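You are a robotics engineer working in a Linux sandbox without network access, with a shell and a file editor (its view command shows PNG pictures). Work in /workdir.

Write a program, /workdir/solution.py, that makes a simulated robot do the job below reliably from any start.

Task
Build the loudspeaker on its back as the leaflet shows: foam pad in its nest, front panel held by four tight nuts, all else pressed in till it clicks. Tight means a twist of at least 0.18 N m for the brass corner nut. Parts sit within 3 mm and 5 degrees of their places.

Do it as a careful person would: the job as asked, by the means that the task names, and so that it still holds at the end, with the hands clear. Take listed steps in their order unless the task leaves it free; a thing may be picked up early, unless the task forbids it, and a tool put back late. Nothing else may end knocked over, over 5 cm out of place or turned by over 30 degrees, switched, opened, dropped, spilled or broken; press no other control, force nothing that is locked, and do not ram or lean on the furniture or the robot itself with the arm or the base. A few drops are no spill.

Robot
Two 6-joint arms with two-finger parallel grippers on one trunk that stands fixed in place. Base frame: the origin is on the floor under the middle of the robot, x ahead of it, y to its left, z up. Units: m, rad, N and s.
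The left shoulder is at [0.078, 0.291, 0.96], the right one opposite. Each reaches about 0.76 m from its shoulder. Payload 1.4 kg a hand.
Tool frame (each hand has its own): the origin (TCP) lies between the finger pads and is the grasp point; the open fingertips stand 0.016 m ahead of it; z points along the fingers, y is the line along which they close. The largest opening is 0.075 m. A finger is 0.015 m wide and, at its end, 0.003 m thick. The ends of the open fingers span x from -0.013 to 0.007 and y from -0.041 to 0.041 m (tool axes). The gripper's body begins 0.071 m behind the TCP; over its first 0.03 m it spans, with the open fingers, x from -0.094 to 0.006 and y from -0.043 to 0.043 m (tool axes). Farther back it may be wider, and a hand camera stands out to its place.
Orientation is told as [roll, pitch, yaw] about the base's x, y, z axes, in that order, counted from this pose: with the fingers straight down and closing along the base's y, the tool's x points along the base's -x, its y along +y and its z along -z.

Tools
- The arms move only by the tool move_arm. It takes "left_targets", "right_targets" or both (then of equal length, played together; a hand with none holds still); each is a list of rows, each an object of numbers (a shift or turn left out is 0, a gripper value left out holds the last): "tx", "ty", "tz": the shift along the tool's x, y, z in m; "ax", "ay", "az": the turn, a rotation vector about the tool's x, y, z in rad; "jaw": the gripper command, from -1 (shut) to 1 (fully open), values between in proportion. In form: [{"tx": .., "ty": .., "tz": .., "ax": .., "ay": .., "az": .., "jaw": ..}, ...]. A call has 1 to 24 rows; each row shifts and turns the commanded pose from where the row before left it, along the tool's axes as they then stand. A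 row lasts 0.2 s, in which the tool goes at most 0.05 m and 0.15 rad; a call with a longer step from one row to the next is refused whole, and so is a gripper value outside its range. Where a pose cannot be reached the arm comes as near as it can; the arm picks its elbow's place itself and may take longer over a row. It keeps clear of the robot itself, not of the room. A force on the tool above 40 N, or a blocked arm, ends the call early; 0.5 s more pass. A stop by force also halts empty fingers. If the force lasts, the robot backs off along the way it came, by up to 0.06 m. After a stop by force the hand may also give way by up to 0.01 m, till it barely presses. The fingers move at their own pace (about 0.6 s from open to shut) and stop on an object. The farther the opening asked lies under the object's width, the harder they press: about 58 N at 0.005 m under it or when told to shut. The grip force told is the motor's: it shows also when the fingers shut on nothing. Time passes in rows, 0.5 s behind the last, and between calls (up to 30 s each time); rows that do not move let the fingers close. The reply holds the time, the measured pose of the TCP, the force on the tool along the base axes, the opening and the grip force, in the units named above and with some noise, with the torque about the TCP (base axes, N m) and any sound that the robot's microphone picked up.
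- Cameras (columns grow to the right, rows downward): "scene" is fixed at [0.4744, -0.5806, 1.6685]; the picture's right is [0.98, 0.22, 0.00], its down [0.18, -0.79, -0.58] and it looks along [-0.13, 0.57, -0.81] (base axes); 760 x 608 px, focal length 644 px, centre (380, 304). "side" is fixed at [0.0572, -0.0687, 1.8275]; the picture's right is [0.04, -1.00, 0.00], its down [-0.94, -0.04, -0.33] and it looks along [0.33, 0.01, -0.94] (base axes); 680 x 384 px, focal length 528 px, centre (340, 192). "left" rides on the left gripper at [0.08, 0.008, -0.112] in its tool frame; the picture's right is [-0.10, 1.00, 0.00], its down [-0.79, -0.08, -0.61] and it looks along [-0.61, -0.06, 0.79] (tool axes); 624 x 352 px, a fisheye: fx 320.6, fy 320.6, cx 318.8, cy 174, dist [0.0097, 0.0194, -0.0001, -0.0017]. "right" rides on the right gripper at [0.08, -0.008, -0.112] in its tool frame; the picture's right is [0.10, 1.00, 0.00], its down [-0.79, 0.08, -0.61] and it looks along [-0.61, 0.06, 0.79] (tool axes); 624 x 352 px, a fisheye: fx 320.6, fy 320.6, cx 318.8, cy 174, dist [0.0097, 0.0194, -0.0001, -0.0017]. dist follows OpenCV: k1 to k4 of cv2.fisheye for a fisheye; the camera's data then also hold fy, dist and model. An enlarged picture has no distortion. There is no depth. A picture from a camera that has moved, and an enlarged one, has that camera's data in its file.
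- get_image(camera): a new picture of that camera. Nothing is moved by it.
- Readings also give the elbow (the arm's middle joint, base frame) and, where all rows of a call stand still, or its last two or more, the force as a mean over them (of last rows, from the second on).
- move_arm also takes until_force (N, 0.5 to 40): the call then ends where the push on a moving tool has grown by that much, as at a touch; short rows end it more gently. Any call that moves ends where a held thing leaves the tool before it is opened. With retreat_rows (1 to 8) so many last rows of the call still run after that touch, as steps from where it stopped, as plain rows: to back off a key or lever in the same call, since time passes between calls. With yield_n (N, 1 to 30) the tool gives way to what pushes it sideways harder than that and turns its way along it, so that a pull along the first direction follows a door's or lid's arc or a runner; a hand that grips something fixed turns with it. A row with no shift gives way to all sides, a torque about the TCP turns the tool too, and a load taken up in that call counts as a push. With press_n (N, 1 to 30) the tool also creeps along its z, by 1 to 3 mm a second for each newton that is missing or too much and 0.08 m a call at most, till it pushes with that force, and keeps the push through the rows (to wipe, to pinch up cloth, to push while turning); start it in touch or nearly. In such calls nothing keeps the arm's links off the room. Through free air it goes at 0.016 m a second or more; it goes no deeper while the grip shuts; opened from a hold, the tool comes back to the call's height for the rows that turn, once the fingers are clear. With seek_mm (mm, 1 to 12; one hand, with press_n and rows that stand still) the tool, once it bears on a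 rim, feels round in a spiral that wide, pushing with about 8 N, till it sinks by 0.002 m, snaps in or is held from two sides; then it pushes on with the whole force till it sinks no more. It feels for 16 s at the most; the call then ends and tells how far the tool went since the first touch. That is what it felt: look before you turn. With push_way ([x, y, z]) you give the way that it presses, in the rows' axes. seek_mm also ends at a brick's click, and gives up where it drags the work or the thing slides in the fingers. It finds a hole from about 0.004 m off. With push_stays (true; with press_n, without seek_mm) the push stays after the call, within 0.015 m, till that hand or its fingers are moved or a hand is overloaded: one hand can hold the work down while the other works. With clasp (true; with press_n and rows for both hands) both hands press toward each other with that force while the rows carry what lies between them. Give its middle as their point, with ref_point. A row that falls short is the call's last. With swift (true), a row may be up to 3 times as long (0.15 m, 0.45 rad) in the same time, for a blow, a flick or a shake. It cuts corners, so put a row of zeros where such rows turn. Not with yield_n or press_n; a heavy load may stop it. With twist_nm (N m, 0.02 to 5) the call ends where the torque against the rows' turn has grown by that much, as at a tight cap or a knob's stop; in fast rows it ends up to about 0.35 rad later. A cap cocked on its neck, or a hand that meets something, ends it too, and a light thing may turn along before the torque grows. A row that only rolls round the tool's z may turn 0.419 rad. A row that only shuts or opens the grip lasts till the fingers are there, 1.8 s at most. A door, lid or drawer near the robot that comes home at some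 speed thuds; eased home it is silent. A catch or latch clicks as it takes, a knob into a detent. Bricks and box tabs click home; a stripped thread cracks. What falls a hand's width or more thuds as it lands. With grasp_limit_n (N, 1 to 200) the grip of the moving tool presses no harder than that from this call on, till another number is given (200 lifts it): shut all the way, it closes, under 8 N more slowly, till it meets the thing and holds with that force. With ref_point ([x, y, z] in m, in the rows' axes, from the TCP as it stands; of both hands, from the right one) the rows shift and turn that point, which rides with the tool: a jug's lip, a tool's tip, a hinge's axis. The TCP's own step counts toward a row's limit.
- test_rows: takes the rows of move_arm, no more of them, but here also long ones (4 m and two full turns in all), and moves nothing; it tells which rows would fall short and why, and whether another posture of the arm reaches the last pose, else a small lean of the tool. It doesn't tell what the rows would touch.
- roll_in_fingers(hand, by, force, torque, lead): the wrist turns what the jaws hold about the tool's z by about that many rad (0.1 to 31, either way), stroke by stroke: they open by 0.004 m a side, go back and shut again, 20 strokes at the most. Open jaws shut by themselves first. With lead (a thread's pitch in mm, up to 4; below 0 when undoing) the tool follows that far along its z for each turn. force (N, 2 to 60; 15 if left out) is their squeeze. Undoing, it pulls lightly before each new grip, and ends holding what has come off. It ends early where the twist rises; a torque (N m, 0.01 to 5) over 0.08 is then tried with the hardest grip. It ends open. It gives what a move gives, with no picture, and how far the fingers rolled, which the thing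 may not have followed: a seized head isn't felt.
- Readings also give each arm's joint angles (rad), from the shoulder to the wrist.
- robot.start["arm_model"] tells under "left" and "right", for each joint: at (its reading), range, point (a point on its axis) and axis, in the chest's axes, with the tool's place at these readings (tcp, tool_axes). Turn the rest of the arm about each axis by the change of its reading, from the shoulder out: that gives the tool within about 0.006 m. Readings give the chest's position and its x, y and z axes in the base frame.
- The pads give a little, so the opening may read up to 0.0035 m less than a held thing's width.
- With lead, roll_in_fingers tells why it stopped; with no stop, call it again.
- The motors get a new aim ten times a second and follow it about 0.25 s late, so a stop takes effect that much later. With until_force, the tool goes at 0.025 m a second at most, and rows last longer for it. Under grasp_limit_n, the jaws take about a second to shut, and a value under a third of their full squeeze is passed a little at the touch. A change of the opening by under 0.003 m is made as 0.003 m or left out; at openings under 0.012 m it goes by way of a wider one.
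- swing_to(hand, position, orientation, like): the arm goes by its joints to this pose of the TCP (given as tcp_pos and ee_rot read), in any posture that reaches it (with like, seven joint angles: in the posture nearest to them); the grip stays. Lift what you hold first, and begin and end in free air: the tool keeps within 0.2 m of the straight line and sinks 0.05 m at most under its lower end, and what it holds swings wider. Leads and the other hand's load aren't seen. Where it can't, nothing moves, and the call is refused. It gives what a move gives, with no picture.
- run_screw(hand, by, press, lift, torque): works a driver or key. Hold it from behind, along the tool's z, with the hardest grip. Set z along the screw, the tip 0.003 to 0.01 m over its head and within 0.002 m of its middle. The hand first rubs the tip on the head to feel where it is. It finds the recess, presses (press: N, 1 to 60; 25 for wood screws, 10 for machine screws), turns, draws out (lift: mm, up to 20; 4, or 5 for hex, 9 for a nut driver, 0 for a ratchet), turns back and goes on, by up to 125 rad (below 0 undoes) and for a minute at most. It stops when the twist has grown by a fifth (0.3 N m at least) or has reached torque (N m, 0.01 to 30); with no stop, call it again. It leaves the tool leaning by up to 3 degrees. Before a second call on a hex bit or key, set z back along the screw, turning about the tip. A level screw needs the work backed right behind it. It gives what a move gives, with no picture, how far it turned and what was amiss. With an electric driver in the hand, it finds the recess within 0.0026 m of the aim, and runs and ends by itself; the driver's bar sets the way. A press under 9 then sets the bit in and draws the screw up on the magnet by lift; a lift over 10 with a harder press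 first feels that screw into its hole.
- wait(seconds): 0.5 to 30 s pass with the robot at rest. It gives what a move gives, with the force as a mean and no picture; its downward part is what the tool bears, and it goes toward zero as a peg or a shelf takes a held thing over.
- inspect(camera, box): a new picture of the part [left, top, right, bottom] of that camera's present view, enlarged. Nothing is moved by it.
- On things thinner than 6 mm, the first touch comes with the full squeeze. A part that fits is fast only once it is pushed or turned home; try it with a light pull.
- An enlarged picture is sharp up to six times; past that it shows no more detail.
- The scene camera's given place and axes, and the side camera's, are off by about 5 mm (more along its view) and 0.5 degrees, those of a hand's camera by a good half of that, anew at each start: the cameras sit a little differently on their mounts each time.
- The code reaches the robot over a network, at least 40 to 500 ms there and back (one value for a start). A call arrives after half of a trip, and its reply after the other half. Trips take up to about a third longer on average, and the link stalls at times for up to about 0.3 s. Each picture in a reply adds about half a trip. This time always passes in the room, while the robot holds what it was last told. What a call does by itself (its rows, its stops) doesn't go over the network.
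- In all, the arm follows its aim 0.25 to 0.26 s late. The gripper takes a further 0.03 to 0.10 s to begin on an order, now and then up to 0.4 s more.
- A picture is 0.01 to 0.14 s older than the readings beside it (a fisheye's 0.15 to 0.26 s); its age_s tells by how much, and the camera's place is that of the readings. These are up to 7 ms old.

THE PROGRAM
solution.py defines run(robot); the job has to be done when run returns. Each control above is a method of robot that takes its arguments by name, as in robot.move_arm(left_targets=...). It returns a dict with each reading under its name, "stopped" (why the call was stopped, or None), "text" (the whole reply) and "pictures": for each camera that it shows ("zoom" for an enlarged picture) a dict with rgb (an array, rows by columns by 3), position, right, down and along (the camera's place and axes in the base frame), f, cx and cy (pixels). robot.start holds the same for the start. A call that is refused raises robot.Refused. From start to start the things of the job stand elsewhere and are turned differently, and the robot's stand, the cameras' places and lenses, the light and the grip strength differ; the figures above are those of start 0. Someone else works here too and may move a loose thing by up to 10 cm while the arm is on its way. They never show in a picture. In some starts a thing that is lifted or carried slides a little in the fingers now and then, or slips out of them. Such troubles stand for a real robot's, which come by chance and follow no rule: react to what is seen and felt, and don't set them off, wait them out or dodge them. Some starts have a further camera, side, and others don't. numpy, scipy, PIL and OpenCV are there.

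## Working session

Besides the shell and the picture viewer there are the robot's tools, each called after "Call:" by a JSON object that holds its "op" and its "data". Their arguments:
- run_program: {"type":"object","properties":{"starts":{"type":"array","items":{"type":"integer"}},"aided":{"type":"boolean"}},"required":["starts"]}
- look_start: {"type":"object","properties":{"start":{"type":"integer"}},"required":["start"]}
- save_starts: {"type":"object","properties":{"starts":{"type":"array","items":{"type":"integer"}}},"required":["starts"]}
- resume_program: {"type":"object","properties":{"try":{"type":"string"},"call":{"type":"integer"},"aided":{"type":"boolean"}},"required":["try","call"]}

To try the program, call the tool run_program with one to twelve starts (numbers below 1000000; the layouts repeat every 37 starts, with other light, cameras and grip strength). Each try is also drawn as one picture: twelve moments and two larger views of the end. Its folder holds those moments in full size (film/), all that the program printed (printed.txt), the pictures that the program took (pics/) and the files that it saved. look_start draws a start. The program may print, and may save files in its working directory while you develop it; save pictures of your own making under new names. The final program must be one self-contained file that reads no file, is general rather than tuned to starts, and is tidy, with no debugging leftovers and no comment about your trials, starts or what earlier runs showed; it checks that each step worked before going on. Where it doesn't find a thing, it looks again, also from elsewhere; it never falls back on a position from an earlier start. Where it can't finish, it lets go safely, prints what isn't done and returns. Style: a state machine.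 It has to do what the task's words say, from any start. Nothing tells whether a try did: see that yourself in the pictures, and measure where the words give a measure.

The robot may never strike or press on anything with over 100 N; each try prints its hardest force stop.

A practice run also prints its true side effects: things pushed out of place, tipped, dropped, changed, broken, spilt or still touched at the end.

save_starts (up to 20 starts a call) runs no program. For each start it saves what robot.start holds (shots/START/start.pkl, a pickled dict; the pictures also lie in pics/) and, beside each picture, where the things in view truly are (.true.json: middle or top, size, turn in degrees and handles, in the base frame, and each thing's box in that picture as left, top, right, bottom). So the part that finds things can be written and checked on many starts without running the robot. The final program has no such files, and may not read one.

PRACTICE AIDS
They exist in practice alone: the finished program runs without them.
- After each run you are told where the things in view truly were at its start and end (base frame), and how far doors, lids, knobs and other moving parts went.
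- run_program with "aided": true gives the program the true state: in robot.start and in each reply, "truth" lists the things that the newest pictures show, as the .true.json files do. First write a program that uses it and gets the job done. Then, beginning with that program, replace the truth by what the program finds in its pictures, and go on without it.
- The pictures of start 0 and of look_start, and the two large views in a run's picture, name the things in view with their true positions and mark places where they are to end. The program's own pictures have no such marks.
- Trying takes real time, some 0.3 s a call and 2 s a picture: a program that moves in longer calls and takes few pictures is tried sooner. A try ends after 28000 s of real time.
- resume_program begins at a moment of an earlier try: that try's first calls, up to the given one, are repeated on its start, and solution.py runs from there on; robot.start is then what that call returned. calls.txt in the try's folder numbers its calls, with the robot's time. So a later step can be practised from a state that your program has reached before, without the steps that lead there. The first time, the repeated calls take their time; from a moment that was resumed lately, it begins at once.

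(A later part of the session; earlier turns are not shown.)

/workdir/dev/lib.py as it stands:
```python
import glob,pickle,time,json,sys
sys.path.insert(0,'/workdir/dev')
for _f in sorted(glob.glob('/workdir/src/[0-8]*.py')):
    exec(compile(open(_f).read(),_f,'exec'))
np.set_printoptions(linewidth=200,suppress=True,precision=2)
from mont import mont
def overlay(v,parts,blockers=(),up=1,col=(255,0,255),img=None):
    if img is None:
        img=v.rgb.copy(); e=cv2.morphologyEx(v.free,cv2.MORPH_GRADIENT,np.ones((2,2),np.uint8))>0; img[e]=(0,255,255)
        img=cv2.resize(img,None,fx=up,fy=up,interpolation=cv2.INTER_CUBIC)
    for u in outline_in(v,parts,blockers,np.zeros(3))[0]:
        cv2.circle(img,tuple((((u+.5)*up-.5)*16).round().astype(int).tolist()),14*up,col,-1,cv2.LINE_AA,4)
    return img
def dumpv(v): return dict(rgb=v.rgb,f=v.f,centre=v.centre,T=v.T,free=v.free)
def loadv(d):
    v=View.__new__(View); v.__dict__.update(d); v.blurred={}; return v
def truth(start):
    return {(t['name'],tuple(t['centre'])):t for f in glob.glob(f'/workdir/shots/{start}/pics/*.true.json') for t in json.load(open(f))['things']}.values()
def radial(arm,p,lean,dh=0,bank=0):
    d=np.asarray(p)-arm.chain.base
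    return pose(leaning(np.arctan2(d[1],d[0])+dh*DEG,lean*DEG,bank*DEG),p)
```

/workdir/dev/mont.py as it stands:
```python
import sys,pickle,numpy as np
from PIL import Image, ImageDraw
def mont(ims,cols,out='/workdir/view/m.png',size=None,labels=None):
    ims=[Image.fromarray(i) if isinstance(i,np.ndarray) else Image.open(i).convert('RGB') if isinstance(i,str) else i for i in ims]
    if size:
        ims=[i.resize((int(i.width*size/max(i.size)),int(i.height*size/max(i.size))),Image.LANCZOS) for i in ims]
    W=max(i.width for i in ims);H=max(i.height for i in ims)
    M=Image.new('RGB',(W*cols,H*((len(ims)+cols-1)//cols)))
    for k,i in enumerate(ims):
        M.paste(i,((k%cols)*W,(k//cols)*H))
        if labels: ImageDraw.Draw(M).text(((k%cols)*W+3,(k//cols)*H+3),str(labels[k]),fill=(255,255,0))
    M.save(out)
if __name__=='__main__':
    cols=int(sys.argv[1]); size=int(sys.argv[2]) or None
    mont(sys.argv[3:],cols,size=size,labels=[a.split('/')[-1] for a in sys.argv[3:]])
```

```bash
cd /workdir && cat dev/harness.py | head -150; cat dev/sl
```

```text
"""dev wrapper: logs, overlays, checkpoints."""
import lib, traceback, os, io, resource
from lib import *
G=type('G',(),{})(); G.calls=0; G.time=0; G.truth=[]; G.n=0; G.b=None; G.f=None; G.notes=[]; G.cab=None; G.depth=0; G.all={}; G.seat=np.eye(4)
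def log(*a):
    if G.f is None: G.f=open('log.txt','a')
    print(*a,file=G.f,flush=True)
def mm(v): return '['+' '.join('%.1f'%(x*1000) for x in v)+']'
def hl(T):
    h=np.degrees(np.arctan2(-T[0,1],T[1,1])); f=spin(-h*DEG)[:3,:3]@T[:3,2]; return '%.0f/%.0f/%.0f'%(h,np.degrees(np.arctan2(f[0],-f[2])),np.degrees(np.arcsin(T[2,1])))
def wrapm(cls,name):
    def deco(fn):
        old=getattr(cls,name); setattr(cls,name,lambda *a,**k: fn(old,*a,**k))
    return deco
def save(view,parts,tag,blockers=()):
    G.n+=1; cv2.imwrite('my%03d_%s.jpg'%(G.n,tag),overlay(view,parts,blockers)[...,::-1],[cv2.IMWRITE_JPEG_QUALITY,80])
    pickle.dump(dict(png=cv2.imencode('.jpg',view.rgb,[cv2.IMWRITE_JPEG_QUALITY,97])[1],free=cv2.imencode('.png',view.free)[1],f=view.f,centre=view.centre,T=view.T,things=[(t.kind.name,t.T,t.seated) for t in G.b.scene.things],board=G.b.scene.board,index=G.b.scene.things.index(G.b.thing) if G.b.thing in G.b.scene.things else -1,truth=G.truth),open('v%03d.pkl'%G.n,'wb'))
    return '#%d'%G.n
LONG={'foam':'pad','crossover':'crossover board'}
def true_of(thing):
    """truth of the thing, relative to the estimate (both relative to the cabinet)"""
    S=G.b.scene; c=[t for t in G.truth if t['name'].endswith(LONG.get(thing.kind.name,thing.kind.name))]
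    if not c or G.cab is None: return ''
    off=S.board[:3,3]-np.r_[G.cab0[:2],.7705]
    t=min(c,key=lambda t:np.linalg.norm(t['centre']+off-thing.middle))
    return 'err %s y%.0f t%s'%(mm(t['centre']+off-thing.middle),t['yaw'],t['tilt'])+(' at %s'%mm(np.array(t['centre'])-np.r_[G.cab['centre'][:2],.7705]) if G.state in('CHECK','STANCE','TIGHTEN','PRESS') else '')
@wrapm(Link,'__call__')
def _(old,self,control,**k):
    r=old(self,control,**k); G.calls+=1; G.time=r.get('time',G.time)
    if r.get('pictures') and 'truth' in r:
        G.all.update({(t['name'],tuple(np.round(np.array(t['centre'])*100))):t for t in r['truth']})
        G.truth=r['truth']; G.cab=([t for t in G.truth if 'cabinet' in t['name']] or [G.cab])[0]
    extra=[l for l in r['text'].split('\n') if not l.startswith(('left','right','chest','time'))] if control in('move_arm','swing_to','wait') else []
    extra=[l for l in extra if not l.startswith('stops so far')]
    if extra: log('      !',G.calls,' | '.join(extra)[:260])
    return r
@wrapm(Arm,'look')
def _(old,self,*a,**k):
    G.view=old(self,*a,**k); return G.view
@wrapm(Arm,'learn_from')
def _(old,self,view,marks):
    T=view.T; ok=old(self,view,marks); log('   cal',self.side,ok,mm(gap(T,view.T))); return ok
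@wrapm(Arm,'find_fingers')
def _(old,self,views):
    ok=old(self,views); log('   fingers',self.side,ok,mm(gap(np.eye(4),self.grip_frame))); return ok
@wrapm(Arm,'trim')
def _(old,self,point,goal,*a,**k):
    c=G.calls; e=moved(self.T,point)-goal; old(self,point,goal,*a,**k); log('   trim',hl(self.T),mm(e),'->',mm(moved(self.T,point)-goal),G.calls-c,'calls')
def rel(arm,point): return mm(moved(arm.T,point)-G.seat[:3,3])
@wrapm(Arm,'lower')
def _(old,self,point,depth): old(self,point,depth); log('   lower',rel(self,point))
@wrapm(Arm,'rub')
def _(old,self,point,move,angle,force,drag):
    p=moved(self.T,point); old(self,point,move,angle,force,drag); log('   rub',mm(p+move-G.seat[:3,3]),'d%.1f'%drag,'->',rel(self,point),'Fz',self.force[2])
@wrapm(Arm,'push')
def _(old,self,point,force): old(self,point,force); log('   push',force,rel(self,point),self.force)
@wrapm(Arm,'set_opening')
def _(old,self,o,**k): old(self,o,**k); log('   jaw %.0f -> %.1f'%(o*1000,self.opening*1000))
@wrapm(Arm,'play')
def _(old,self,*a,**k):
    try: old(self,*a,**k)
    finally:
        if 'swift' in k or k.get('pace')==.6: log('   %s'%('turn %.2f'%k['twist_nm'] if 'twist_nm' in k else 'back' if 'swift' in k else 'tighten'),hl(self.T),rel(self,np.array([0,0,.011])),'w %.1f'%(self.opening*1000),'F',self.force,'Mz %+.3f'%self.torque[2],'lag',mm(self.aim-self.q))
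def wrapf(name):
    def deco(fn):
        old=getattr(lib,name); setattr(lib,name,lambda *a,**k: fn(old,*a,**k))
    return deco
@wrapf('fit')
def _(old,*a,**k): G.fit=old(*a,**k); return G.fit
@wrapf('fit_hard')
def _(old,*a,**k): G.fit=old(*a,**k); return G.fit
@wrapf('find_board')
def _(old,*a): r=old(*a); log('   board %.2f'%r[0],None if r[1] is None else (r[1][:3,3]*1000,np.degrees(yaw_of(r[1])))); return r
@wrapf('search')
def _(old,views,scene,kind,*a):
    r=old(views,scene,kind,*a); log('   search',kind.name,len(views),*['%.2f%s'%(s,mm(moved(inv(scene.board)@T,kind.middle))) for T,s in r[:6]]); return r
@wrapf('likeness')
def _(old,*a): G.colour=old(*a); return G.colour
@wrapf('silver_end')
def _(old,*a): r=old(*a); log('   silver %.2f'%r); return r
@wrapf('track')
def _(old,view,thing,blockers,*a):
    r=old(view,thing,blockers,*a); G.track=r; return r
@wrapf('refine')
def _(old,*a,**k): G.refine=old(*a,**k); return G.refine
def packv(v): return dict(jpg=cv2.imencode('.jpg',v.rgb,[cv2.IMWRITE_JPEG_QUALITY,96,cv2.IMWRITE_JPEG_SAMPLING_FACTOR,cv2.IMWRITE_JPEG_SAMPLING_FACTOR_444])[1],free=cv2.imencode('.png',v.free)[1],f=v.f,centre=v.centre,T=v.T)
@wrapm(Bench,'take_stock')
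def _(old,self,views,wanted):
    pickle.dump(dict(views=[packv(v) for v in views],wanted=wanted,board=self.scene.board,things=[(t.kind.name,t.T,t.seated) for t in self.scene.things],truth=list(G.all.values()),cab0=G.cab0),open('stock%04d.pkl'%G.calls,'wb'))
    c=time.process_time(); old(self,views,wanted); log('   stock cpu %.0f'%(time.process_time()-c))
@wrapm(Bench,'note')
def _(old,self,thing,found,view):
    T=thing.T@shift(thing.kind.middle); ok=old(self,thing,found,view); d=gap(T,thing.T@shift(thing.kind.middle))
    log('   see',thing.kind.name,self.arm.side[0],hl(self.arm.T),'%.2f'%found.score,'moved',mm(d[:3]),'%.1fdeg'%np.degrees(np.linalg.norm(d[3:])),'tilt %.0f'%np.degrees(tilt_of(thing.T)),true_of(thing),save(view,[(thing.kind.shape,thing.T if found.T is None else found.T)],thing.kind.name,self.scene.parts(thing))); return ok
@wrapm(Bench,'sight_held')
def _(old,self,arm):
    H=arm.H@shift(arm.held.kind.middle); old(self,arm)
    if not arm.held.kind.soft: log('   held %.2f'%G.track.score,mm(gap(H,arm.H@shift(arm.held.kind.middle))),'w %.1f'%(arm.opening*1000),true_of(arm.held),save(G.view,[arm.held.part],'held'))
@wrapm(Bench,'sight_cabinet')
def _(old,self,arm,point,*a):
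    T0=self.scene.cabinet.T; parts=[t.part for t in self.scene.assembly]
    try: T=old(self,arm,point,*a)
    except Trouble: log('   cabinet FAILED %.2f'%G.fit.score,save(G.view,parts,'cabfail')); raise
    m=T@inv(T0); log('   cabinet %.2f/%d'%(G.fit.score,G.fit.count),mm(moved(m,point)-point),mm(rotvec(m[:3,:3])),'total',mm(gap(self.scene.board,T)[[0,1,5]]),'true',mm(np.r_[np.array(G.cab['centre'][:2])-G.cab0[:2],G.cab['yaw']*DEG]) if G.cab else '',save(G.view,[(s,m@P) for s,P in parts],'cab',self.scene.parts(*self.scene.assembly))); return T
@wrapm(Bench,'sight_stud')
def _(old,self,arm,seat):
    r=old(self,arm,seat); log('   stud %.2f/%d'%(G.fit.score,G.fit.count),mm((r-seat)[:3,3])); return r
@wrapm(Bench,'sight_landing')
def _(old,self,arm,place):
    off,seen=old(self,arm,place); log('   landed %.2f'%G.refine.score,'off [%.2f %.2f %.1f]'%tuple(off*1000),'tilt %.1f'%np.degrees(tilt_of(G.refine.T)),'Fz',arm.force[2],save(G.view,[(arm.held.kind.shape,G.refine.T)],'landed')); return off,seen
@wrapm(Arm,'touch_down')
def _(old,self,q,point):
    old(self,q,point); log('   peck',hl(self.T),rel(self,point),'lag',mm(self.aim-self.q))
@wrapm(Builder,'sight_seat')
def _(old,self,arm): G.seat=old(self,arm); return G.seat
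@wrapm(Builder,'sight_nut')
def _(old,self,arm):
    seat,h=old(self,arm); G.seat=shift(seat)
    log('   nut %.2f height %.1f'%(G.refine.score,-99 if h is None else h*1000),true_of(self.thing),save(G.view,[(self.thing.kind.shape,G.refine.T)],'nut')); return seat,h
@wrapm(Builder,'stance')
def _(old,self):
    s=old(self); k=self.step.stroke; log('   stroke',k.arm.side,np.degrees(k[2:7]).round(),'drift',mm(k.drift[0]),mm(k.drift[1])); return s
@wrapm(Arm,'haul')
def _(old,self,T,way,force):
    f=old(self,T,way,force); log('   haul %.1f'%force,mm(gap(self.T,T)),'F',self.force); return f
@wrapm(Builder,'work_in')
def _(old,self,seat,*a):
    old(self,seat,*a); log('   in',rel(self.move.arm,self.move.arm.H[:3,3]))
@wrapm(Builder,'plan')
def _(old,self):
    s=old(self); m=self.move
    if s is State.PICK: log('   plan',self.thing.kind.name,m.arm.side,'%.1f'%m.cost,'final' if self.final else 'relay to '+mm((inv(self.scene.board)@m.place.T)[:3,3]),hl(m.pick.T),hl(m.place.T),'G',mm(m.G[:3,3]),'open',mm([m.pick.opening,m.place.opening]))
    else: log('   plan failed',self.trouble); G.notes.append(self.step.name+':noway')
    return s
class Out(pickle.Pickler):
    def persistent_id(s,o):
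        if o is G.b.bench.link: return 'link'
        if o is G.b.bench.fixed: return 'fixed'
        if o is G.b.bench.kinds: return 'kinds'
        if isinstance(o,Kind): return o.name
def checkpoint(state):
    if not os.path.exists('fixed.pkl'): pickle.dump(G.b.bench.fixed,open('fixed.pkl','wb'))
    t,G.b.trouble=G.b.trouble,G.b.trouble if isinstance(G.b.trouble,Trouble) else None
    open('index.txt','a').write('%.3f %s/ck%04d.pkl\n'%(G.time,os.getcwd(),G.calls))
    Out(open('ck%04d.pkl'%G.calls,'wb')).dump(dict(b=G.b,state=state.name,calls=G.calls,time=G.time,clicks=G.b.bench.link.clicks,cab0=G.cab0,cab=G.cab,n=G.n)); G.b.trouble=t
def restore(path,robot):
    link=Link(robot) if robot else None; kinds=make_kinds(); u=pickle.Unpickler(open(path,'rb'))
    known=dict(kinds,link=link,kinds=kinds,fixed=pickle.load(open(os.path.dirname(path)+'/fixed.pkl','rb'))); u.persistent_load=known.get
    d=u.load(); G.b=d['b']; G.calls=d['calls']; G.time=d['time']; G.cab0=d['cab0']; G.cab=d['cab']; G.n=d['n']; G.seat=G.b.seat if G.b.steps and G.b.scene else np.eye(4); G.colour=[0]
    if link: link.clicks=d['clicks']; link.arms=G.b.bench.arms
#!/usr/bin/env python3
"""short log: sl RUN_START from_line to_line"""
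import sys,re
L=open('/workdir/runs/%s/log.txt'%sys.argv[1]).read().split('\n')[int(sys.argv[2])-1:int(sys.argv[3])]; out=''
for l in L:
    l=l.strip(); w=l.split(); b=re.findall(r'\[([^\]]*)\]',l)
    if not w or re.search(r'stops so far: \d+$',l) or w[0] in('stock','haul','cal') or w[0].endswith(':'): continue
    m=re.match(r'^([A-Z_]+) (\w*) ?c(\d+) t(\d+)',l)
    if m: out+='\n%s c%s '%(m[1],m[3])
    elif w[0]=='rub': out+='r(%s|%s) '%(b[1],w[-1])
    elif w[0]=='cabinet' and b: out+='cab%s(%s) '%(w[1][1:4],b[0])
    elif w[0]=='push': out+='p%s(%s) '%(w[1],b[0])
    elif w[0]=='see': out+='see %s%s %s t%s e(%s) %s%s '%(w[2],w[3],w[4][1:],w[w.index('tilt')+1],b[1] if len(b)>1 else '',' '.join(x for x in w if re.match(r't\d',x)),w[-1])
    elif w[0]=='held': out+='held%s e(%s) %s%s '%(w[1][1:],b[1] if len(b)>1 else '',w[-2],w[-1])
    elif w[0]=='!': pass
    else: out+=l[:130]+' '
print(out)
```

```bash
cd /workdir && dev/sl 044_start26 770 960 | cut -c1-190
```

```text
jaw 52 -> 51.7 
CHECK c1005 cab.67(0.9 0.1 1.1) see r-75/-10/-0 .67 t0 e(0.3 -1.2 1.9) t0#209 
PRESS c1008 see r150/-0/0 .62 t0 e(-1.2 -0.1 2.2) t0#210 trim 150/-1/0 [-1.2 2.5 6.5] -> [1.0 1.5 4.2] 3 calls p4(0.6 -0.2 38.6) p9(-1.5 0.9 37.5) p15(-2.3 0.9 35.2) 
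CHECK c1023 
LOOK c1023 see r-90/-10/0 .70 t0 e(-0.0 0.2 -0.5) t0#211 
PLAN c1027 plan tweeter right 3.5 final -90/0/0 -77/0/0 G [2.0 0.0 35.0] open [66.0 66.0] 
PICK c1027 see r-89/-0/1 .69 t0 e(1.4 -1.1 -0.3) t0#212 trim -90/1/0 [-1.3 2.7 -1.7] -> [-0.5 0.9 -1.7] 1 calls jaw 0 -> 42.9 see r-90/1/-0 .59 t0 e(1.6 -1.8 0.7) t0#213 
INSERT c1035 TROUBLE Stopped('stopped in row 5 (right hand): the held thing left the tool; the commanded pose is now the measured one') 
RECOVER c1036 jaw 12 -> 12.0 
LOOK c1041 see r-90/-10/-0 .01 t1 e(-70.7 5.0 0.7) t155#214 see r0/8/0 .01 t1 e(-70.7 5.0 0.7) t155#215 
SEARCH c1048 search tweeter 8 0.41[-137.3 -137.6 11.8] 
LOOK c1061 see r-75/-10/-1 .40 t9 e(-1.0 1.6 7.7) t155#216 
PLAN c1064 plan tweeter right 3.5 final -59/9/-1 -77/0/0 G [2.0 0.0 35.0] open [66.0 66.0] 
PICK c1064 see r-60/9/-0 .24 t9 e(-1.0 1.6 7.7) t155#217 
LOOK c1066 see r-90/-10/0 .44 t4 e(-1.3 0.3 7.8) t155#218 
PLAN c1068 plan tweeter right 3.5 final -59/3/1 -77/0/0 G [2.0 0.0 35.0] open [66.0 66.0] 
PICK c1068 see r-60/3/2 .27 t4 e(-1.3 0.3 7.8) t155#219 trim -59/3/1 [-1.5 -0.1 -0.7] -> [-1.5 -0.1 -0.7] 0 calls jaw 0 -> 42.1 see r-59/3/1 .13 t4 e(-0.3 0.9 7.8) t155#220 
INSERT c1075 held.15 e(-2.0 -0.9 9.5) t158#221 cab.64(0.2 -1.6 0.0) held.21 e(-0.6 4.1 10.2) t158#223 cab.62(0.3 -0.6 0.0) trim -76/-1/1 [-2.5 -6.1 -0.8] -> [0.2 -0.3 1.3] 4 calls lower [0.1
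RECOVER c1105 
INSERT c1108 held.14 e(0.8 0.1 9.9) t159#225 cab.63(-1.5 1.3 0.8) held.15 e(0.7 1.3 10.7) t159#227 cab.62(0.6 -0.6 0.9) trim -77/-13/2 [-1.5 -1.0 -1.6] -> [-0.0 0.1 2.4] 2 calls lower [1.1 0
RECOVER c1134 
INSERT c1137 held.29 e(-1.1 -1.2 8.8) t159#229 cab.63(-0.5 -1.1 0.6) held.35 e(-1.2 0.3 9.6) t159#231 cab.63(-0.0 -0.5 0.6) trim -76/-12/2 [-0.3 -1.7 -0.0] -> [-0.3 0.6 2.9] 6 calls lower [-
RECOVER c1167 
SET_DOWN c1170 held.36 e(1.9 -0.1 7.7) t159#233 jaw 66 -> 65.8 
LOOK c1179 see r-89/-10/0 .51 t13 e(-0.5 1.3 8.0) t180#234 
PLAN c1182 plan tweeter right 3.6 final -44/13/1 -77/0/0 G [2.0 0.0 35.0] open [66.0 66.0] 
PICK c1182 see r-44/14/2 .28 t13 e(-0.5 1.3 8.0) t180#235 
LOOK c1184 see r-90/-10/-0 .56 t1 e(0.8 0.1 8.4) t180#236 
PLAN c1186 plan tweeter right 3.4 final -74/0/1 -77/0/0 G [2.0 0.0 35.0] open [66.0 66.0] 
PICK c1186 see r-74/0/1 .50 t1 e(0.4 0.8 8.3) t180#237 trim -74/0/1 [-1.4 -0.0 -0.4] -> [-1.4 -0.0 -0.4] 0 calls jaw 0 -> 42.6 see r-74/0/1 .37 t1 e(1.8 0.7 8.4) t180#238 
INSERT c1193 held.42 e(-0.3 -0.5 11.7) t179#239 cab.64(-0.0 0.0 -0.3) held.42 e(0.0 -0.8 10.5) t179#241 cab.63(0.6 -0.2 0.4) trim -77/1/1 [-1.9 2.3 2.1] -> [0.5 0.5 1.9] 6 calls lower [1.2 1
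CHECK c1223 cab.67(0.8 -1.5 0.4) see r150/-10/0 .61 t0 e(-0.8 0.3 10.1) t180#244 
PRESS c1229 see r-80/-0/1 .44 t0 e(0.1 -1.3 9.6) t180#245 trim -80/-0/-0 [0.0 -0.2 8.1] -> [0.1 1.5 0.6] 3 calls p4(-1.1 1.8 23.6) p9(-2.0 0.5 22.1) p15(-3.5 2.3 20.6) p21(-4.8 1.3 18.1) p27
CHECK c1247 cab.66(-0.5 0.6 0.5) see r150/-10/1 .60 t1 e(-0.3 0.3 10.0) t180#247 
PRESS c1253 see r-80/-0/-0 .36 t1 e(0.6 -1.1 10.2) t180#248 trim -80/0/1 [-0.6 2.0 9.4] -> [2.4 1.0 5.9] 3 calls p4(0.2 2.3 23.3) p9(-0.4 2.1 22.1) p15(-1.8 1.9 20.0) p21(-3.3 1.9 18.1) p27(
```

```bash
cd /workdir && sed -n 745,795p runs/044_start26/log.txt | cut -c1-200; cat src/30_models.py | sed -n 1,148p
```

```text
   see tube r 140/-0/-0 0.59 moved [0.5 0.6 0.0] 0.1deg tilt 0 err [-0.9 -0.8 2.5] y-128 t0 at [36.0 -46.0 85.5] #198
   trim 140/-1/0 [-1.2 1.3 2.8] -> [1.2 0.3 4.9] 2 calls
   push 4 [-0.3 2.7 40.3] [-0.4 -1.3  5.2]
   push 9 [-1.5 3.4 39.2] [ 0.  -0.4 10.4]
      ! 977 heard: snap
   push 15 [-2.2 3.8 37.0] [ 0.9 -0.6 17.4]
CHECK tube c979 t1815 u81 r2533
LOOK tube c979 t1815 u81 r2533
   see tube r 75/-10/0 0.62 moved [-0.7 -0.5 -0.7] 0.1deg tilt 0 err [-2.4 0.8 0.3] y158 t0 #199
PLAN tube c982 t1819 u81 r2537
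   plan tube right 2.1 final 75/-5/-0 -77/-5/0 G [-0.1 0.0 44.0] open [52.0 52.0]
PICK tube c982 t1819 u82 r2537
   see tube r 75/-5/-1 0.57 moved [-0.0 -0.1 -0.0] 0.0deg tilt 0 err [-2.4 0.9 0.3] y158 t0 #200
   trim 76/-6/-0 [0.6 1.2 -0.4] -> [1.3 -0.2 1.3] 2 calls
   jaw 0 -> 28.9
   see tube r 76/-6/-0 0.41 moved [0.6 1.4 0.2] 0.6deg tilt 1 err [-3.1 -0.2 1.1] y158 t0 #201
INSERT tube c991 t1831 u82 r2547
   held 0.35 [-0.5 0.5 -0.3 -1.4 -18.2 -0.1] w 28.9 err [-0.6 0.4 2.5] y6 t1 #202
   cabinet 0.69/405 [-0.4 0.8 0.6] [0.9 1.5 -3.5] total [-74.0 1.9 -37.8] true [-74.0 2.0 -1605.7] #203
   held 0.35 [0.7 -0.3 0.3 5.6 27.5 0.6] w 28.9 err [-0.1 0.4 3.5] y6 t1 #204
   cabinet 0.69/374 [0.3 0.0 0.5] [1.2 2.1 -1.5] total [-73.9 2.0 -39.3] true [-74.0 2.0 -1605.7] #205
   peck -76/-6/-1 [-2.2 0.7 21.3] lag [-6.4 18.3 -11.1 24.8 8.8 -3.6]
   cabinet 0.68/360 [-1.0 1.2 0.6] [2.2 1.8 1.7] total [-74.9 3.3 -37.6] true [-74.0 2.0 -1605.7] #206
   landed 0.26 off [-2.23 2.35 -8.9] tilt 1.4 Fz -0.9 #207
   in [-0.7 0.8 7.3]
   jaw 52 -> 51.7
CHECK tube c1005 t1852 u82 r2577
   cabinet 0.67/462 [0.9 0.1 1.1] [5.7 0.1 2.9] total [-73.9 3.7 -34.8] true [-74.0 2.0 -1605.7] #208
   see tube r -75/-10/-0 0.67 moved [0.1 -0.3 -6.0] 0.8deg tilt 0 err [0.3 -1.2 1.9] y4 t0 at [38.0 42.0 85.5] #209
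PRESS tube c1008 t1853 u83 r2579
   see tube r 150/-0/0 0.62 moved [1.5 -1.1 -0.3] 0.0deg tilt 0 err [-1.2 -0.1 2.2] y4 t0 at [38.0 42.0 85.5] #210
   trim 150/-1/0 [-1.2 2.5 6.5] -> [1.0 1.5 4.2] 3 calls
   push 4 [0.6 -0.2 38.6] [1.7 1.  7.2]
   push 9 [-1.5 0.9 37.5] [ 1.   0.1 10.3]
      ! 1021 heard: snap
   push 15 [-2.3 0.9 35.2] [ 1.9  0.3 16. ]
CHECK tube c1023 t1880 u83 r2608
LOOK tweeter c1023 t1880 u83 r2608
   see tweeter r -90/-10/0 0.70 moved [-0.8 1.6 0.8] 0.0deg tilt 0 err [-0.0 0.2 -0.5] y-2 t0 #211
PLAN tweeter c1027 t1889 u83 r2614
   plan tweeter right 3.5 final -90/0/0 -77/0/0 G [2.0 0.0 35.0] open [66.0 66.0]
PICK tweeter c1027 t1889 u83 r2614
   see tweeter r -89/-0/1 0.69 moved [-1.5 1.3 -0.2] 0.1deg tilt 0 err [1.4 -1.1 -0.3] y-2 t0 #212
   trim -90/1/0 [-1.3 2.7 -1.7] -> [-0.5 0.9 -1.7] 1 calls
   jaw 0 -> 42.9
   see tweeter r -90/1/-0 0.59 moved [-0.2 -0.3 0.1] 0.2deg tilt 0 err [1.6 -1.8 0.7] y-2 t0 #213
INSERT tweeter c1035 t1900 u83 r2625
      ! 1036 heard: thud | stopped in row 5 (right hand): the held thing left the tool; the commanded pose is now the measured one
   TROUBLE Stopped('stopped in row 5 (right hand): the held thing left the tool; the commanded pose is now the measured one')
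RECOVER tweeter c1036 t1902 u83 r2627
tweeter: stopped in row 5 (right hand): the held thing left the tool; the commanded pose is now the measured one


# ---------------------------------------------------------------- the things of the job (mm)

CORNERS = [(1, 1), (1, -1), (-1, -1), (-1, 1)]
BOARD_THICKNESS, FLOOR, RIM, FACE, STUD_TOP = 10.5, 10.0, 84.0, 93.0, 104.4
STUDS = [(97 * i, 57 * j) for i, j in CORNERS]
HOLES = [(-36, 0, 43), (70, 0, 16.5), (37, 44, 12.4), (37, -44, 12.4)]
BOARD_HALF, PANEL_REST = (150, 380), (0, 178, 14)


def board_shape():
    """The work board with its pegs and the rails under the panel; the origin is on its top."""
    s = Shape().rect((-146.7, -377), (146.7, 377), 0)
    for y in (-215, -270):
        s.cylinder(-28, y, 7, 0, 16)
    for x, half in ((-82, 62), (16, 62), (102, 32)):
        s.box((x - 5, PANEL_REST[1] - half, 0), (x + 5, PANEL_REST[1] + half, PANEL_REST[2]))
    return s


def leaflet_shape():
    """What the hands keep off behind the board, where the leaflet leans back."""
    s = Shape().box((270, -900, 0), (600, 900, 95))
    for x in range(153, 260, 15):
        s.box((x, -900, 0), (600, 160, np.clip(1.9 * (x - 140), 95, 275)))
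    return s.box((270, -900, 0), (600, 160, 275))


def trunk_shape():
    s = Shape().box((-90, -430, 800), (165, 430, 860), "tb")
    for y in (-300, 300):
        s.cylinder(60, y, 58, 860, 1050)
    return s


def cabinet_shape():
    s = Shape()
    s.rect((-109.8, -70), (109.8, 70), RIM).rect((-109.8, -70), (109.8, 70), 0).rect((-99.6, -59.6), (99.6, 59.6), RIM)
    s.box((-110, -70, 0), (110, 70, FLOOR)).circle(52, 16, FLOOR, 14.1).circle(52, -19, FLOOR, 7.6)
    for i in (1, -1):
        s.box((-109.8, 59.6 * i, 0), (109.8, 70 * i, RIM)).box((99.6 * i, -70, 0), (109.8 * i, 70, RIM))
    for i, j in CORNERS:
        s.line((109.8 * i, 70 * j, 0), (109.8 * i, 70 * j, RIM)).box((90 * i, 50 * j, 0), (100 * i, 60 * j, RIM))
        s.cylinder(97 * i, 57 * j, 2.8, RIM, STUD_TOP, "s")
        for grown in (0, 4):
            x, y, z = 52 + (22.8 + grown) * i, (35.7 + grown) * j, FLOOR + 6
            s.line((x, y, z), (x, 24.7 * j, z)).line((x, y, z), (52 + 11.8 * i, y, z))
    return s


def stud_shape():
    """The end of a stud that stands out of the panel."""
    return Shape().cylinder(0, 0, 2.8, 0, STUD_TOP - FACE - 0.9, "s").circle(0, 0, STUD_TOP - FACE, 1.9)


def panel_shape():
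    holes = HOLES + [(x, y, 3.5) for x, y in STUDS]
    s = Shape().box((-110, -70, 0), (110, 70, FACE - RIM), "t", holes)
    for x, y, r in holes:
        s.circle(x, y, FACE - RIM, r)
        if r > 10:
            s.circle(x, y, 0, r)
    return s


def crossover_shape():
    s = Shape().box((-22, -35, 0), (22, 35, 3.7), "tsb").box((-20, -31.6, 3.7), (-14.1, -2.1, 8.5), "t")
    s.cylinder(0, 16, 14.1, 26, 28, "tb").cylinder(0, 16, 13.5, 5.7, 26, "s").cylinder(0, 16, 14.1, 3.7, 5.7)
    return s.cylinder(0, -19, 11, 3.7, 10, "tTs", 8.5)


def capacitor_shape():
    return Shape().cylinder(0, 0, 8, 1, 31, "s").cylinder(0, 0, 7, 0, 32, "tb").circle(0, 0, 32.25, 6.05)


def foam_shape():
    return Shape().box((-40.2, -25, 2), (40.2, 25, 24.2), "tsb").box((-37, -22, 0), (37, 22, 26))


def nut_shape():
    return Shape().cylinder(0, 0, 11.2, 0, 11, "tsbT", 3.3)


def tube_shape():
    s = Shape().cylinder(0, 0, 10.9, 0, 1.5, "bB", 9.4).cylinder(0, 0, 12.05, 1.5, 30, "s", 9.5)
    return s.cylinder(0, 0, 15, 30, 39, "tsbT", 9.5)


def tweeter_shape():
    s = Shape().cylinder(0, 0, 15, 0, 16, "sb").cylinder(0, 0, 22, 16, 24.2, "tsb")
    return s.circle(0, 0, 25.4, 11).cylinder(0, 0, 7, 24.2, 31)


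def woofer_shape():
    s = Shape().cylinder(0, 0, 25.7, 0, 14, "sb").cylinder(0, 0, 28, 14, 30).cylinder(0, 0, 40, 34, 41)
    s.cylinder(0, 0, 50, 41.3, 44.3, "tbT", 41).circle(0, 0, 42, 34.4)
    return s.cylinder(0, 0, 11, 41.3, 55, "s").cylinder(0, 0, 7, 55, 64)


def ring_shape():
    return Shape().cylinder(0, 0, 51, 0, 9, "tbTB", 42)


# A finger's cut at several depths: tool z, x of its slanting edge, thickness.
FINGER = np.array([(16, -7.5, 3), (2, -17, 5), (-11, -28, 7), (-25, -43, 12.5), (-38, -57, 18), (-48, -76, 24),
                   (-55, -97, 28), (-72, -97, 30)])


def finger_shape():
    """The outline of the open fingers as their own camera sees it, in tool axes."""
    outline = np.array([(-39.3, 39.4, -22.3), (-23, 37.8, -7), (-12.8, 37.5, 5.2), (-6.2, 37.5, 13.4), (6.5, 37.5, 16),
                        (6.5, 40.5, 16), (7, 42.6, 2.1), (7.5, 44.5, -11.1), (7.5, 50.2, -25.4), (7.5, 55.9, -38.6)])
    s = Shape()
    for points in (outline, outline * [1, -1, 1]):
            s.line(a, b)
    return s


def hand_hulls(opening, spare):
    """Convex pieces that hold the fingers and the gripper's body, in tool axes, grown by `spare` mm."""
    pieces = [[(x, side * (opening * 500 + y), z + spare * (z > 15)) for z, back, thick in pair
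               for x in (back - spare, 7.5 + spare) for y in (-spare, thick + spare)]
              for side in (1, -1) for pair in zip(FINGER, FINGER[1:])]
    pieces.append([(x, y, z) for x in (-97, 10) for y in (-48, 48) for z in (-68 + spare, -100)])
    return [np.array(piece) * MM for piece in pieces]


def strip(corners, half):
    """Points no farther apart than a cabinet wall is thick, on a strip along corners (x, z) that reaches to y = +-half."""
    line = np.vstack([np.linspace(a, b, 1 + int(np.hypot(*np.subtract(a, b)) / 11), endpoint=False)
                      for a, b in zip(corners, corners[1:])] + [corners[-1]])
    return [(x, y, z) for x, z in line for y in np.linspace(-half, half, 2 + half // 7)]


def hand_points(opening):
    """Points all over the hand and its camera, closest together at the fingertips, in tool axes."""
    points = []
    for z in (16, 12, 7, 1, -6, -14, -23, -34, -46, -55):
        back, thick = (np.interp(-z, -FINGER[:, 0], FINGER[:, k]) for k in (1, 2))
        xs = np.linspace(back, 7, 3 + int(-back / 15))
        ys = (0, thick) if thick < 12 else (0, thick / 2, thick)
        points += [(x, side * (opening * 500 + y), z) for x in xs for y in ys for side in (1, -1)]
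    points += strip([(-96, -103), (-96, -69), (10, -69), (10, -103)], 45) + strip([(15, -118), (56, -118)], 14)
    points += strip([(66, -117), (91, -100), (110, -126), (86, -145)], 24)
    points += [p + (-44, 0, z) for p in 42 * around(8) for z in (-135, -175, -215)]
    return np.array(points) * MM
```

```bash
cd /workdir && python3 dev/mont.py 3 420 runs/044_start26/my210_* runs/044_start26/my211_* runs/044_start26/my216_* runs/044_start26/my221_* runs/044_start26/my236_* runs/044_start26/my244_*
```

```text
(no output)
```

View /workdir/view/m.png

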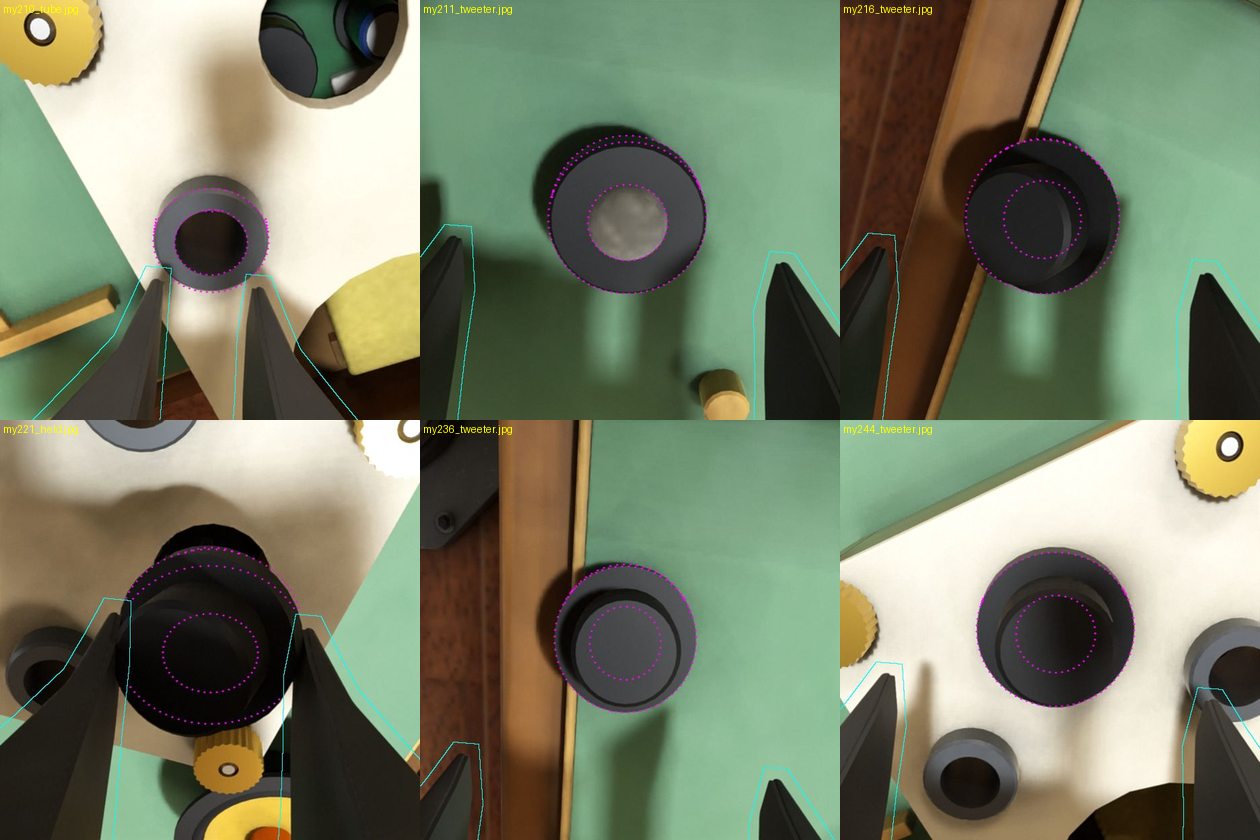

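```bash
cd /workdir && cat src/50_scene.py
```

```text
# ---------------------------------------------------------------- what stands where, and how to hold it

Grasps = namedtuple("Grasps", "G width cost")
Press = namedtuple("Press", "point opening ahead")
PAD_POINTS = [(-1, 6), (-1, 10), (2, 12), (-4, 12)]
PAD, FINGERTIP = np.array([0, 0, 10]) * MM, np.array([6.5, 0, 16]) * MM


def pinches(points, headings, leans, width, cost=0.0, lowest=-np.inf):
    """Tool poses that put a point of the pads on a point of the part; `lowest` bounds the fingertips from below."""
    rows = np.array([(*p, h, lean, *pad) for p in points for h in headings for lean in leans for pad in PAD_POINTS], float)
    R = leaning(*(rows[:, 3:5].T * DEG))
    p = rows[:, :3] - np.einsum("nij,nj->ni", R[..., [0, 2]], rows[:, 5:])
    keep = (p[:, 2:] + R[:, 2, [0, 2]] @ np.array([(-6.5, 6.5), (14, 16)])).min(1) >= lowest
    return Grasps(pose(R, p * MM)[keep], np.full(keep.sum(), width * MM), cost + 0.06 * (rows[keep, 6] - 6))


def joined(*grasps):
    return Grasps(*(np.concatenate(column) for column in zip(*grasps)))


class Kind:
    """A sort of part. Lengths go in as mm.

    turns: it looks the same after 1/turns of a turn about its axis (0: after any turn)
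    entry: how far above its seat it first meets it;  short: how far above its seat it is let go
    hover: from how much higher than its entry it is lined up
    lying: the tilt of its axis when it lies on its side
    press: a point of its top, and with what opening and how far ahead of that point the fingertips press it home
    """

    def __init__(self, name, shape, turns, grasps=None, entry=0.0, short=0.0, lying=0.0, weight=0.0, grip=200.0,
                 clicks=True, press=None, hover=12):
        self.name, self.shape, self.turns, self.grasps = name, shape, turns, grasps
        self.entry, self.short, self.hover, self.lying = entry * MM, short * MM, hover * MM, lying * DEG
        self.weight, self.grip, self.clicks, self.soft = weight, grip, clicks, grip < 10
        self.press = press and Press(*(np.array(value) * MM for value in press))
        self.corners = shape.corners()
        self.middle = np.array([0, 0, self.corners[:, 2].max() / 2])
        self.overturn = pose(turn(X * np.pi), 2 * self.middle)
        self.reach = np.linalg.norm(self.corners[:, :2], axis=1).max()
        self.size = np.linalg.norm(self.corners - self.middle, axis=1).max()
        self.zoom = "close" if self.size < 0.04 else "normal" if self.size < 0.1 else "wide"
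        self.skin = np.vstack([self.corners] + [grid(*np.linspace(a[:2], b[:2], 9).T, a[2:])
                                                for solid, a, b, _ in shape.solids if solid == "box"])

    def spins(self):
        count = self.turns or 24
        return spin(np.arange(count) * 2 * np.pi / count)


def make_kinds():
    leans, any_lean = range(-35, 56, 5), range(-135, 136, 5)

    def on_axis(heights, width, leans=leans, **options):
        return pinches([(0, 0, z) for z in heights], (0,), leans, width, **options)

    def by_ends(length):
        grasps = on_axis((0,), length, (0,), cost=3.0)
        return [grasps._replace(G=pose(turn(X * angle * DEG), Z * length / 2 * MM) @ grasps.G) for angle in (90, -90)]

    web = np.degrees(np.arctan2(44, 73))
    panel = joined(
        pinches([(30, 0, 5)], (90, -90), leans, 46.5, lowest=-7),
        pinches([(-36, 56.5, 5), (-36, -56.5, 5)], (0, 180), leans, 27, 0.8, lowest=-7),
        pinches([(-94.5, 0, 5)], (90, -90), leans, 31, 3.0, lowest=-7),
        *(pinches([(13.6, 29.9 * j, 5)], (web * j + 90, web * j - 90), leans, 30, 0.4, lowest=-7) for j in (1, -1)))
    crossover = pinches([(0, 16, 21)], range(0, 360, 10), leans, 28, lowest=11)
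    foam = pinches([(x, 0, 17) for x in (-12, 0, 12)], (0, 180), leans, 50, lowest=8)
    capacitor = joined(on_axis((10, 16, 21, 26), 16, any_lean), *by_ends(32))
    tube = joined(on_axis((10, 16), 24, any_lean), on_axis((34,), 30, any_lean), *by_ends(39))
    ring = pinches([(0, 46.5 * j, z) for j in (1, -1) for z in (6.5, 8)], (0,), leans, 9, lowest=2)
    return {kind.name: kind for kind in (
        Kind("cabinet", cabinet_shape(), 1),
        Kind("crossover", crossover_shape(), 1, crossover, entry=6, weight=0.8, press=((0, 9, 28), 0, 0)),
        Kind("capacitor", capacitor_shape(), 0, capacitor, entry=6.3, lying=90, press=((0, 0, 32), 0, 0)),
        Kind("foam", foam_shape(), 2, foam, entry=7, grip=6, clicks=False, press=((0, 0, 26), 25, 0)),
        Kind("panel", panel_shape(), 1, panel, entry=STUD_TOP - RIM, weight=2.5, clicks=False, press=((25, 0, 9), 40, 0)),
        Kind("nut", nut_shape(), 0, on_axis((7, 9), 22.5, lowest=2), entry=STUD_TOP - FACE, short=6, weight=0.3, grip=30,
             clicks=False, hover=30),
        Kind("tube", tube_shape(), 0, tube, entry=30, short=12, lying=84.3, grip=30, press=((0, 0, 39), 21.5, 0)),
        Kind("tweeter", tweeter_shape(), 0, on_axis((21, 23), 44, lowest=17), entry=15, weight=1.0,
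             press=((0, 0, 25), 32, 0)),
        Kind("woofer", woofer_shape(), 0, on_axis((51, 54), 22, lowest=45.5), entry=41.3, weight=4.5,
             press=((0, 0, 65), 0, 0)),
        Kind("ring", ring_shape(), 0, ring, entry=2, short=1, press=((0, 0, 9), 75, 21)))}


# The leaflet's steps in their order: a kind of part and its seat in the cabinet (mm).
LEAFLET = ([("crossover", (52, 0, FLOOR)), ("capacitor", (52, -19, 13.7)), ("foam", (-45, 0, FLOOR)), ("panel", (0, 0, RIM))]
           + [("nut", (*STUDS[i], FACE)) for i in (2, 0, 3, 1)] + [("tube", (37, y, 63)) for y in (-44, 44)]
           + [("tweeter", (70, 0, 78)), ("woofer", (-36, 0, 51.7)), ("ring", (-36, 0, 97.5))])


class Thing:
    """A part on the table. `seated`: it has gone into the cabinet; `up`: the evidence that its top end is truly its top."""

    def __init__(self, kind, T, seated=False):
        self.kind, self.T, self.seated, self.up = kind, T, seated, 0.0
        self.failures = self.misses = 0

    @property
    def part(self):
        return self.kind.shape, self.T

    @property
    def middle(self):
        return moved(self.T, self.kind.middle)

    def update(self, T):
        """Takes a new pose; of those that look the same, the one nearest to the old."""
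        if self.kind.name == "capacitor" and T[:3, 2] @ self.T[:3, 2] < 0:
            T = T @ self.kind.overturn
        if self.kind.turns:
            self.T = max(T @ self.kind.spins(), key=lambda same: same[:3, 0] @ self.T[:3, 0])
        else:
            self.T = pose(swing(self.T[:3, 2], T[:3, 2]) @ self.T[:3, :3], T[:3, 3])

    def flip(self):
        self.T, self.up = self.T @ self.kind.overturn, -self.up


class Relief:
    """The heights of everything on the table, to tell how clear of it a hand is."""
    ORIGIN, SIZE, MARGINS, UNIT, THINNEST = np.array([0, -0.7]), (850, 1400), (0, 2, 4, 7, 12, 18), 1e-4, 0.01

    def __init__(self, board, parts):
        self.ground = np.full(self.SIZE, (board[2, 3] - BOARD_THICKNESS * MM) / self.UNIT, np.int16)
        self.stamp(self.ground, Shape().box((*BOARD_HALF, -10), (-BOARD_HALF[0], -BOARD_HALF[1], 0)), board)
        self.layers, self.leeway = [np.zeros(self.SIZE, np.int16)], 0.0
        for shape, T in parts:
            self.stamp(self.layers[0], shape, T)
        for inner, outer in zip(self.MARGINS, self.MARGINS[1:]):
            disc = cv2.getStructuringElement(cv2.MORPH_ELLIPSE, (2 * (outer - inner) + 1,) * 2)
            self.layers.append(cv2.dilate(self.layers[-1], disc))

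    def cells(self, points):
        return np.clip(((points[..., :2] - self.ORIGIN) / MM + 0.5).astype(int), 0, np.array(self.SIZE) - 1)

    def stamp(self, heights, shape, T):
        for corners, holes in shape.hulls():
            corners = moved(T, corners)
            middle = corners.mean(0)
            corners += (corners - middle) * [1, 1, 0] * max(self.THINNEST / np.ptp(corners[:, :2], axis=0).max() - 1, 0)
            cells = self.cells(corners)
            low, high = cells.min(0), cells.max(0) + 1
            mask = np.zeros(high - low, np.uint8)
            cv2.fillConvexPoly(mask, cv2.convexHull((cells - low)[:, ::-1].astype(np.int32)), 1)
            for x, y, r in holes if abs(T[2, 2]) > 0.99 else ():
                centre = self.cells(moved(T, [x, y, 0])) - low
                cv2.circle(mask, (int(centre[1]), int(centre[0])), int(r / MM), 0, -1)
            patch, top = heights[low[0]:high[0], low[1]:high[1]], corners[:, 2].max()
            if abs(T[2, 2]) < 0.998:
                faces, places = ConvexHull(corners).equations, (np.argwhere(mask) + low) * MM + self.ORIGIN
                faces = faces[faces[:, 2] > 0.6]
                top = (-(places @ faces[:, :2].T + faces[:, 3]) / faces[:, 2]).min(1, initial=top)
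            patch[mask > 0] = np.maximum(patch[mask > 0], top / self.UNIT)

    def height(self, points, layer=0):
        i, j = np.moveaxis(self.cells(np.asarray(points)), -1, 0)
        return np.maximum(self.ground[i, j], self.layers[layer][i, j]) * self.UNIT

    def clearance(self, poses, points):
        """For each pose: how far the points stay from the things, and how far above the table or board."""
        result = np.zeros((2, len(poses)))
        for first in range(0, len(poses), 200):
            some = poses[first:first + 200]
            world = points @ np.swapaxes(some[:, :3, :3], 1, 2) + some[:, None, :3, 3]
            index, z = self.cells(world) @ (self.SIZE[1], 1), world[..., 2]
            clear = np.max([np.minimum(z - layer.take(index) * self.UNIT, (margin + 0.5) * MM)
                            for margin, layer in zip(self.MARGINS, self.layers)], 0)
            result[:, first:first + 200] = clear.min(1), (z - self.ground.take(index) * self.UNIT).min(1)
        return result + self.leeway


class Scene:
    def __init__(self, kinds, board):
        self.kinds, self.board, self.board_shape = kinds, board, board_shape()
        self.cabinet = Thing(kinds["cabinet"], board, seated=True)
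        self.panel = Thing(kinds["panel"], board @ shift(np.array(PANEL_REST) * MM))
        self.things = [self.cabinet, self.panel]
        self.trunk, self.leaflet = (trunk_shape(), np.eye(4)), (leaflet_shape(), board)

    def loose(self, name):
        return [thing for thing in self.things if thing.kind.name == name and not thing.seated]

    def add(self, thing):
        if thing.kind is self.panel.kind:
            self.panel = thing
        self.things.append(thing)

    def in_wood(self, points, kind):
        """Whether a nut seen at these points would be a peg or a rail of the board, which look much like it."""
        inside = Relief(self.board, [(self.board_shape, self.board)]).height(points, 1) > np.asarray(points)[..., 2] + 0.002
        return inside & (kind.name == "nut")

    def hemmed_in(self, thing):
        """Whether a part lies between the cabinet's first place and the robot."""
        x, y, _ = moved(inv(self.board), thing.middle)
        return x < -0.11 and abs(y) < 0.13

    def under(self, point, kind):
        """The place on the ground under a point."""
        return np.r_[point[:2], self.ground(point, kind)]

    @property
    def assembly(self):
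        return [thing for thing in self.things if thing.seated]

    def move_assembly(self, T):
        """Sets the cabinet, with all that is in it, level on the board at about T."""
        move = shift(T[0, 3], T[1, 3], self.board[2, 3]) @ spin(yaw_of(T)) @ np.linalg.inv(self.cabinet.T)
        for thing in self.assembly:
            thing.T = move @ thing.T

    def parts(self, *without):
        return [thing.part for thing in self.things if thing not in without] + [(self.board_shape, self.board)]

    def relief(self, *without):
        return Relief(self.board, self.parts(*without) + [self.trunk, self.leaflet])

    def ground(self, points, kind=None):
        """The height of the surface that a part would rest on at each point."""
        surfaces = [(self.board, BOARD_HALF, 0)]
        if kind is self.panel.kind:
            surfaces += [(self.board, BOARD_HALF, PANEL_REST[2]), (self.cabinet.T, (110, 70), RIM)]
        elif kind is not self.cabinet.kind:
            surfaces += [(self.cabinet.T, (110, 70), FLOOR), (self.panel.T, (110, 70), FACE - RIM)]
            surfaces += [(thing.T, (27, 40), 6) for thing in self.assembly if thing.kind.name == "crossover"]
        height = np.full(np.shape(points)[:-1], self.board[2, 3] - BOARD_THICKNESS * MM)
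        for T, half, top in surfaces:
            over = (np.abs(moved(inv(T), points)[..., :2]) < np.array(half) * MM).all(-1)
            height = np.where(over, np.maximum(height, T[2, 3] + top * MM), height)
        return height

    def dropped(self, kind, T, tilted=False):
        """The part lowered till it rests on the ground under its middle or, if tilted, under any corner."""
        corners = moved(T, kind.corners)
        return shift(0, 0, (self.ground(corners if tilted else moved(T, kind.middle), kind) - corners[:, 2]).max()) @ T
```

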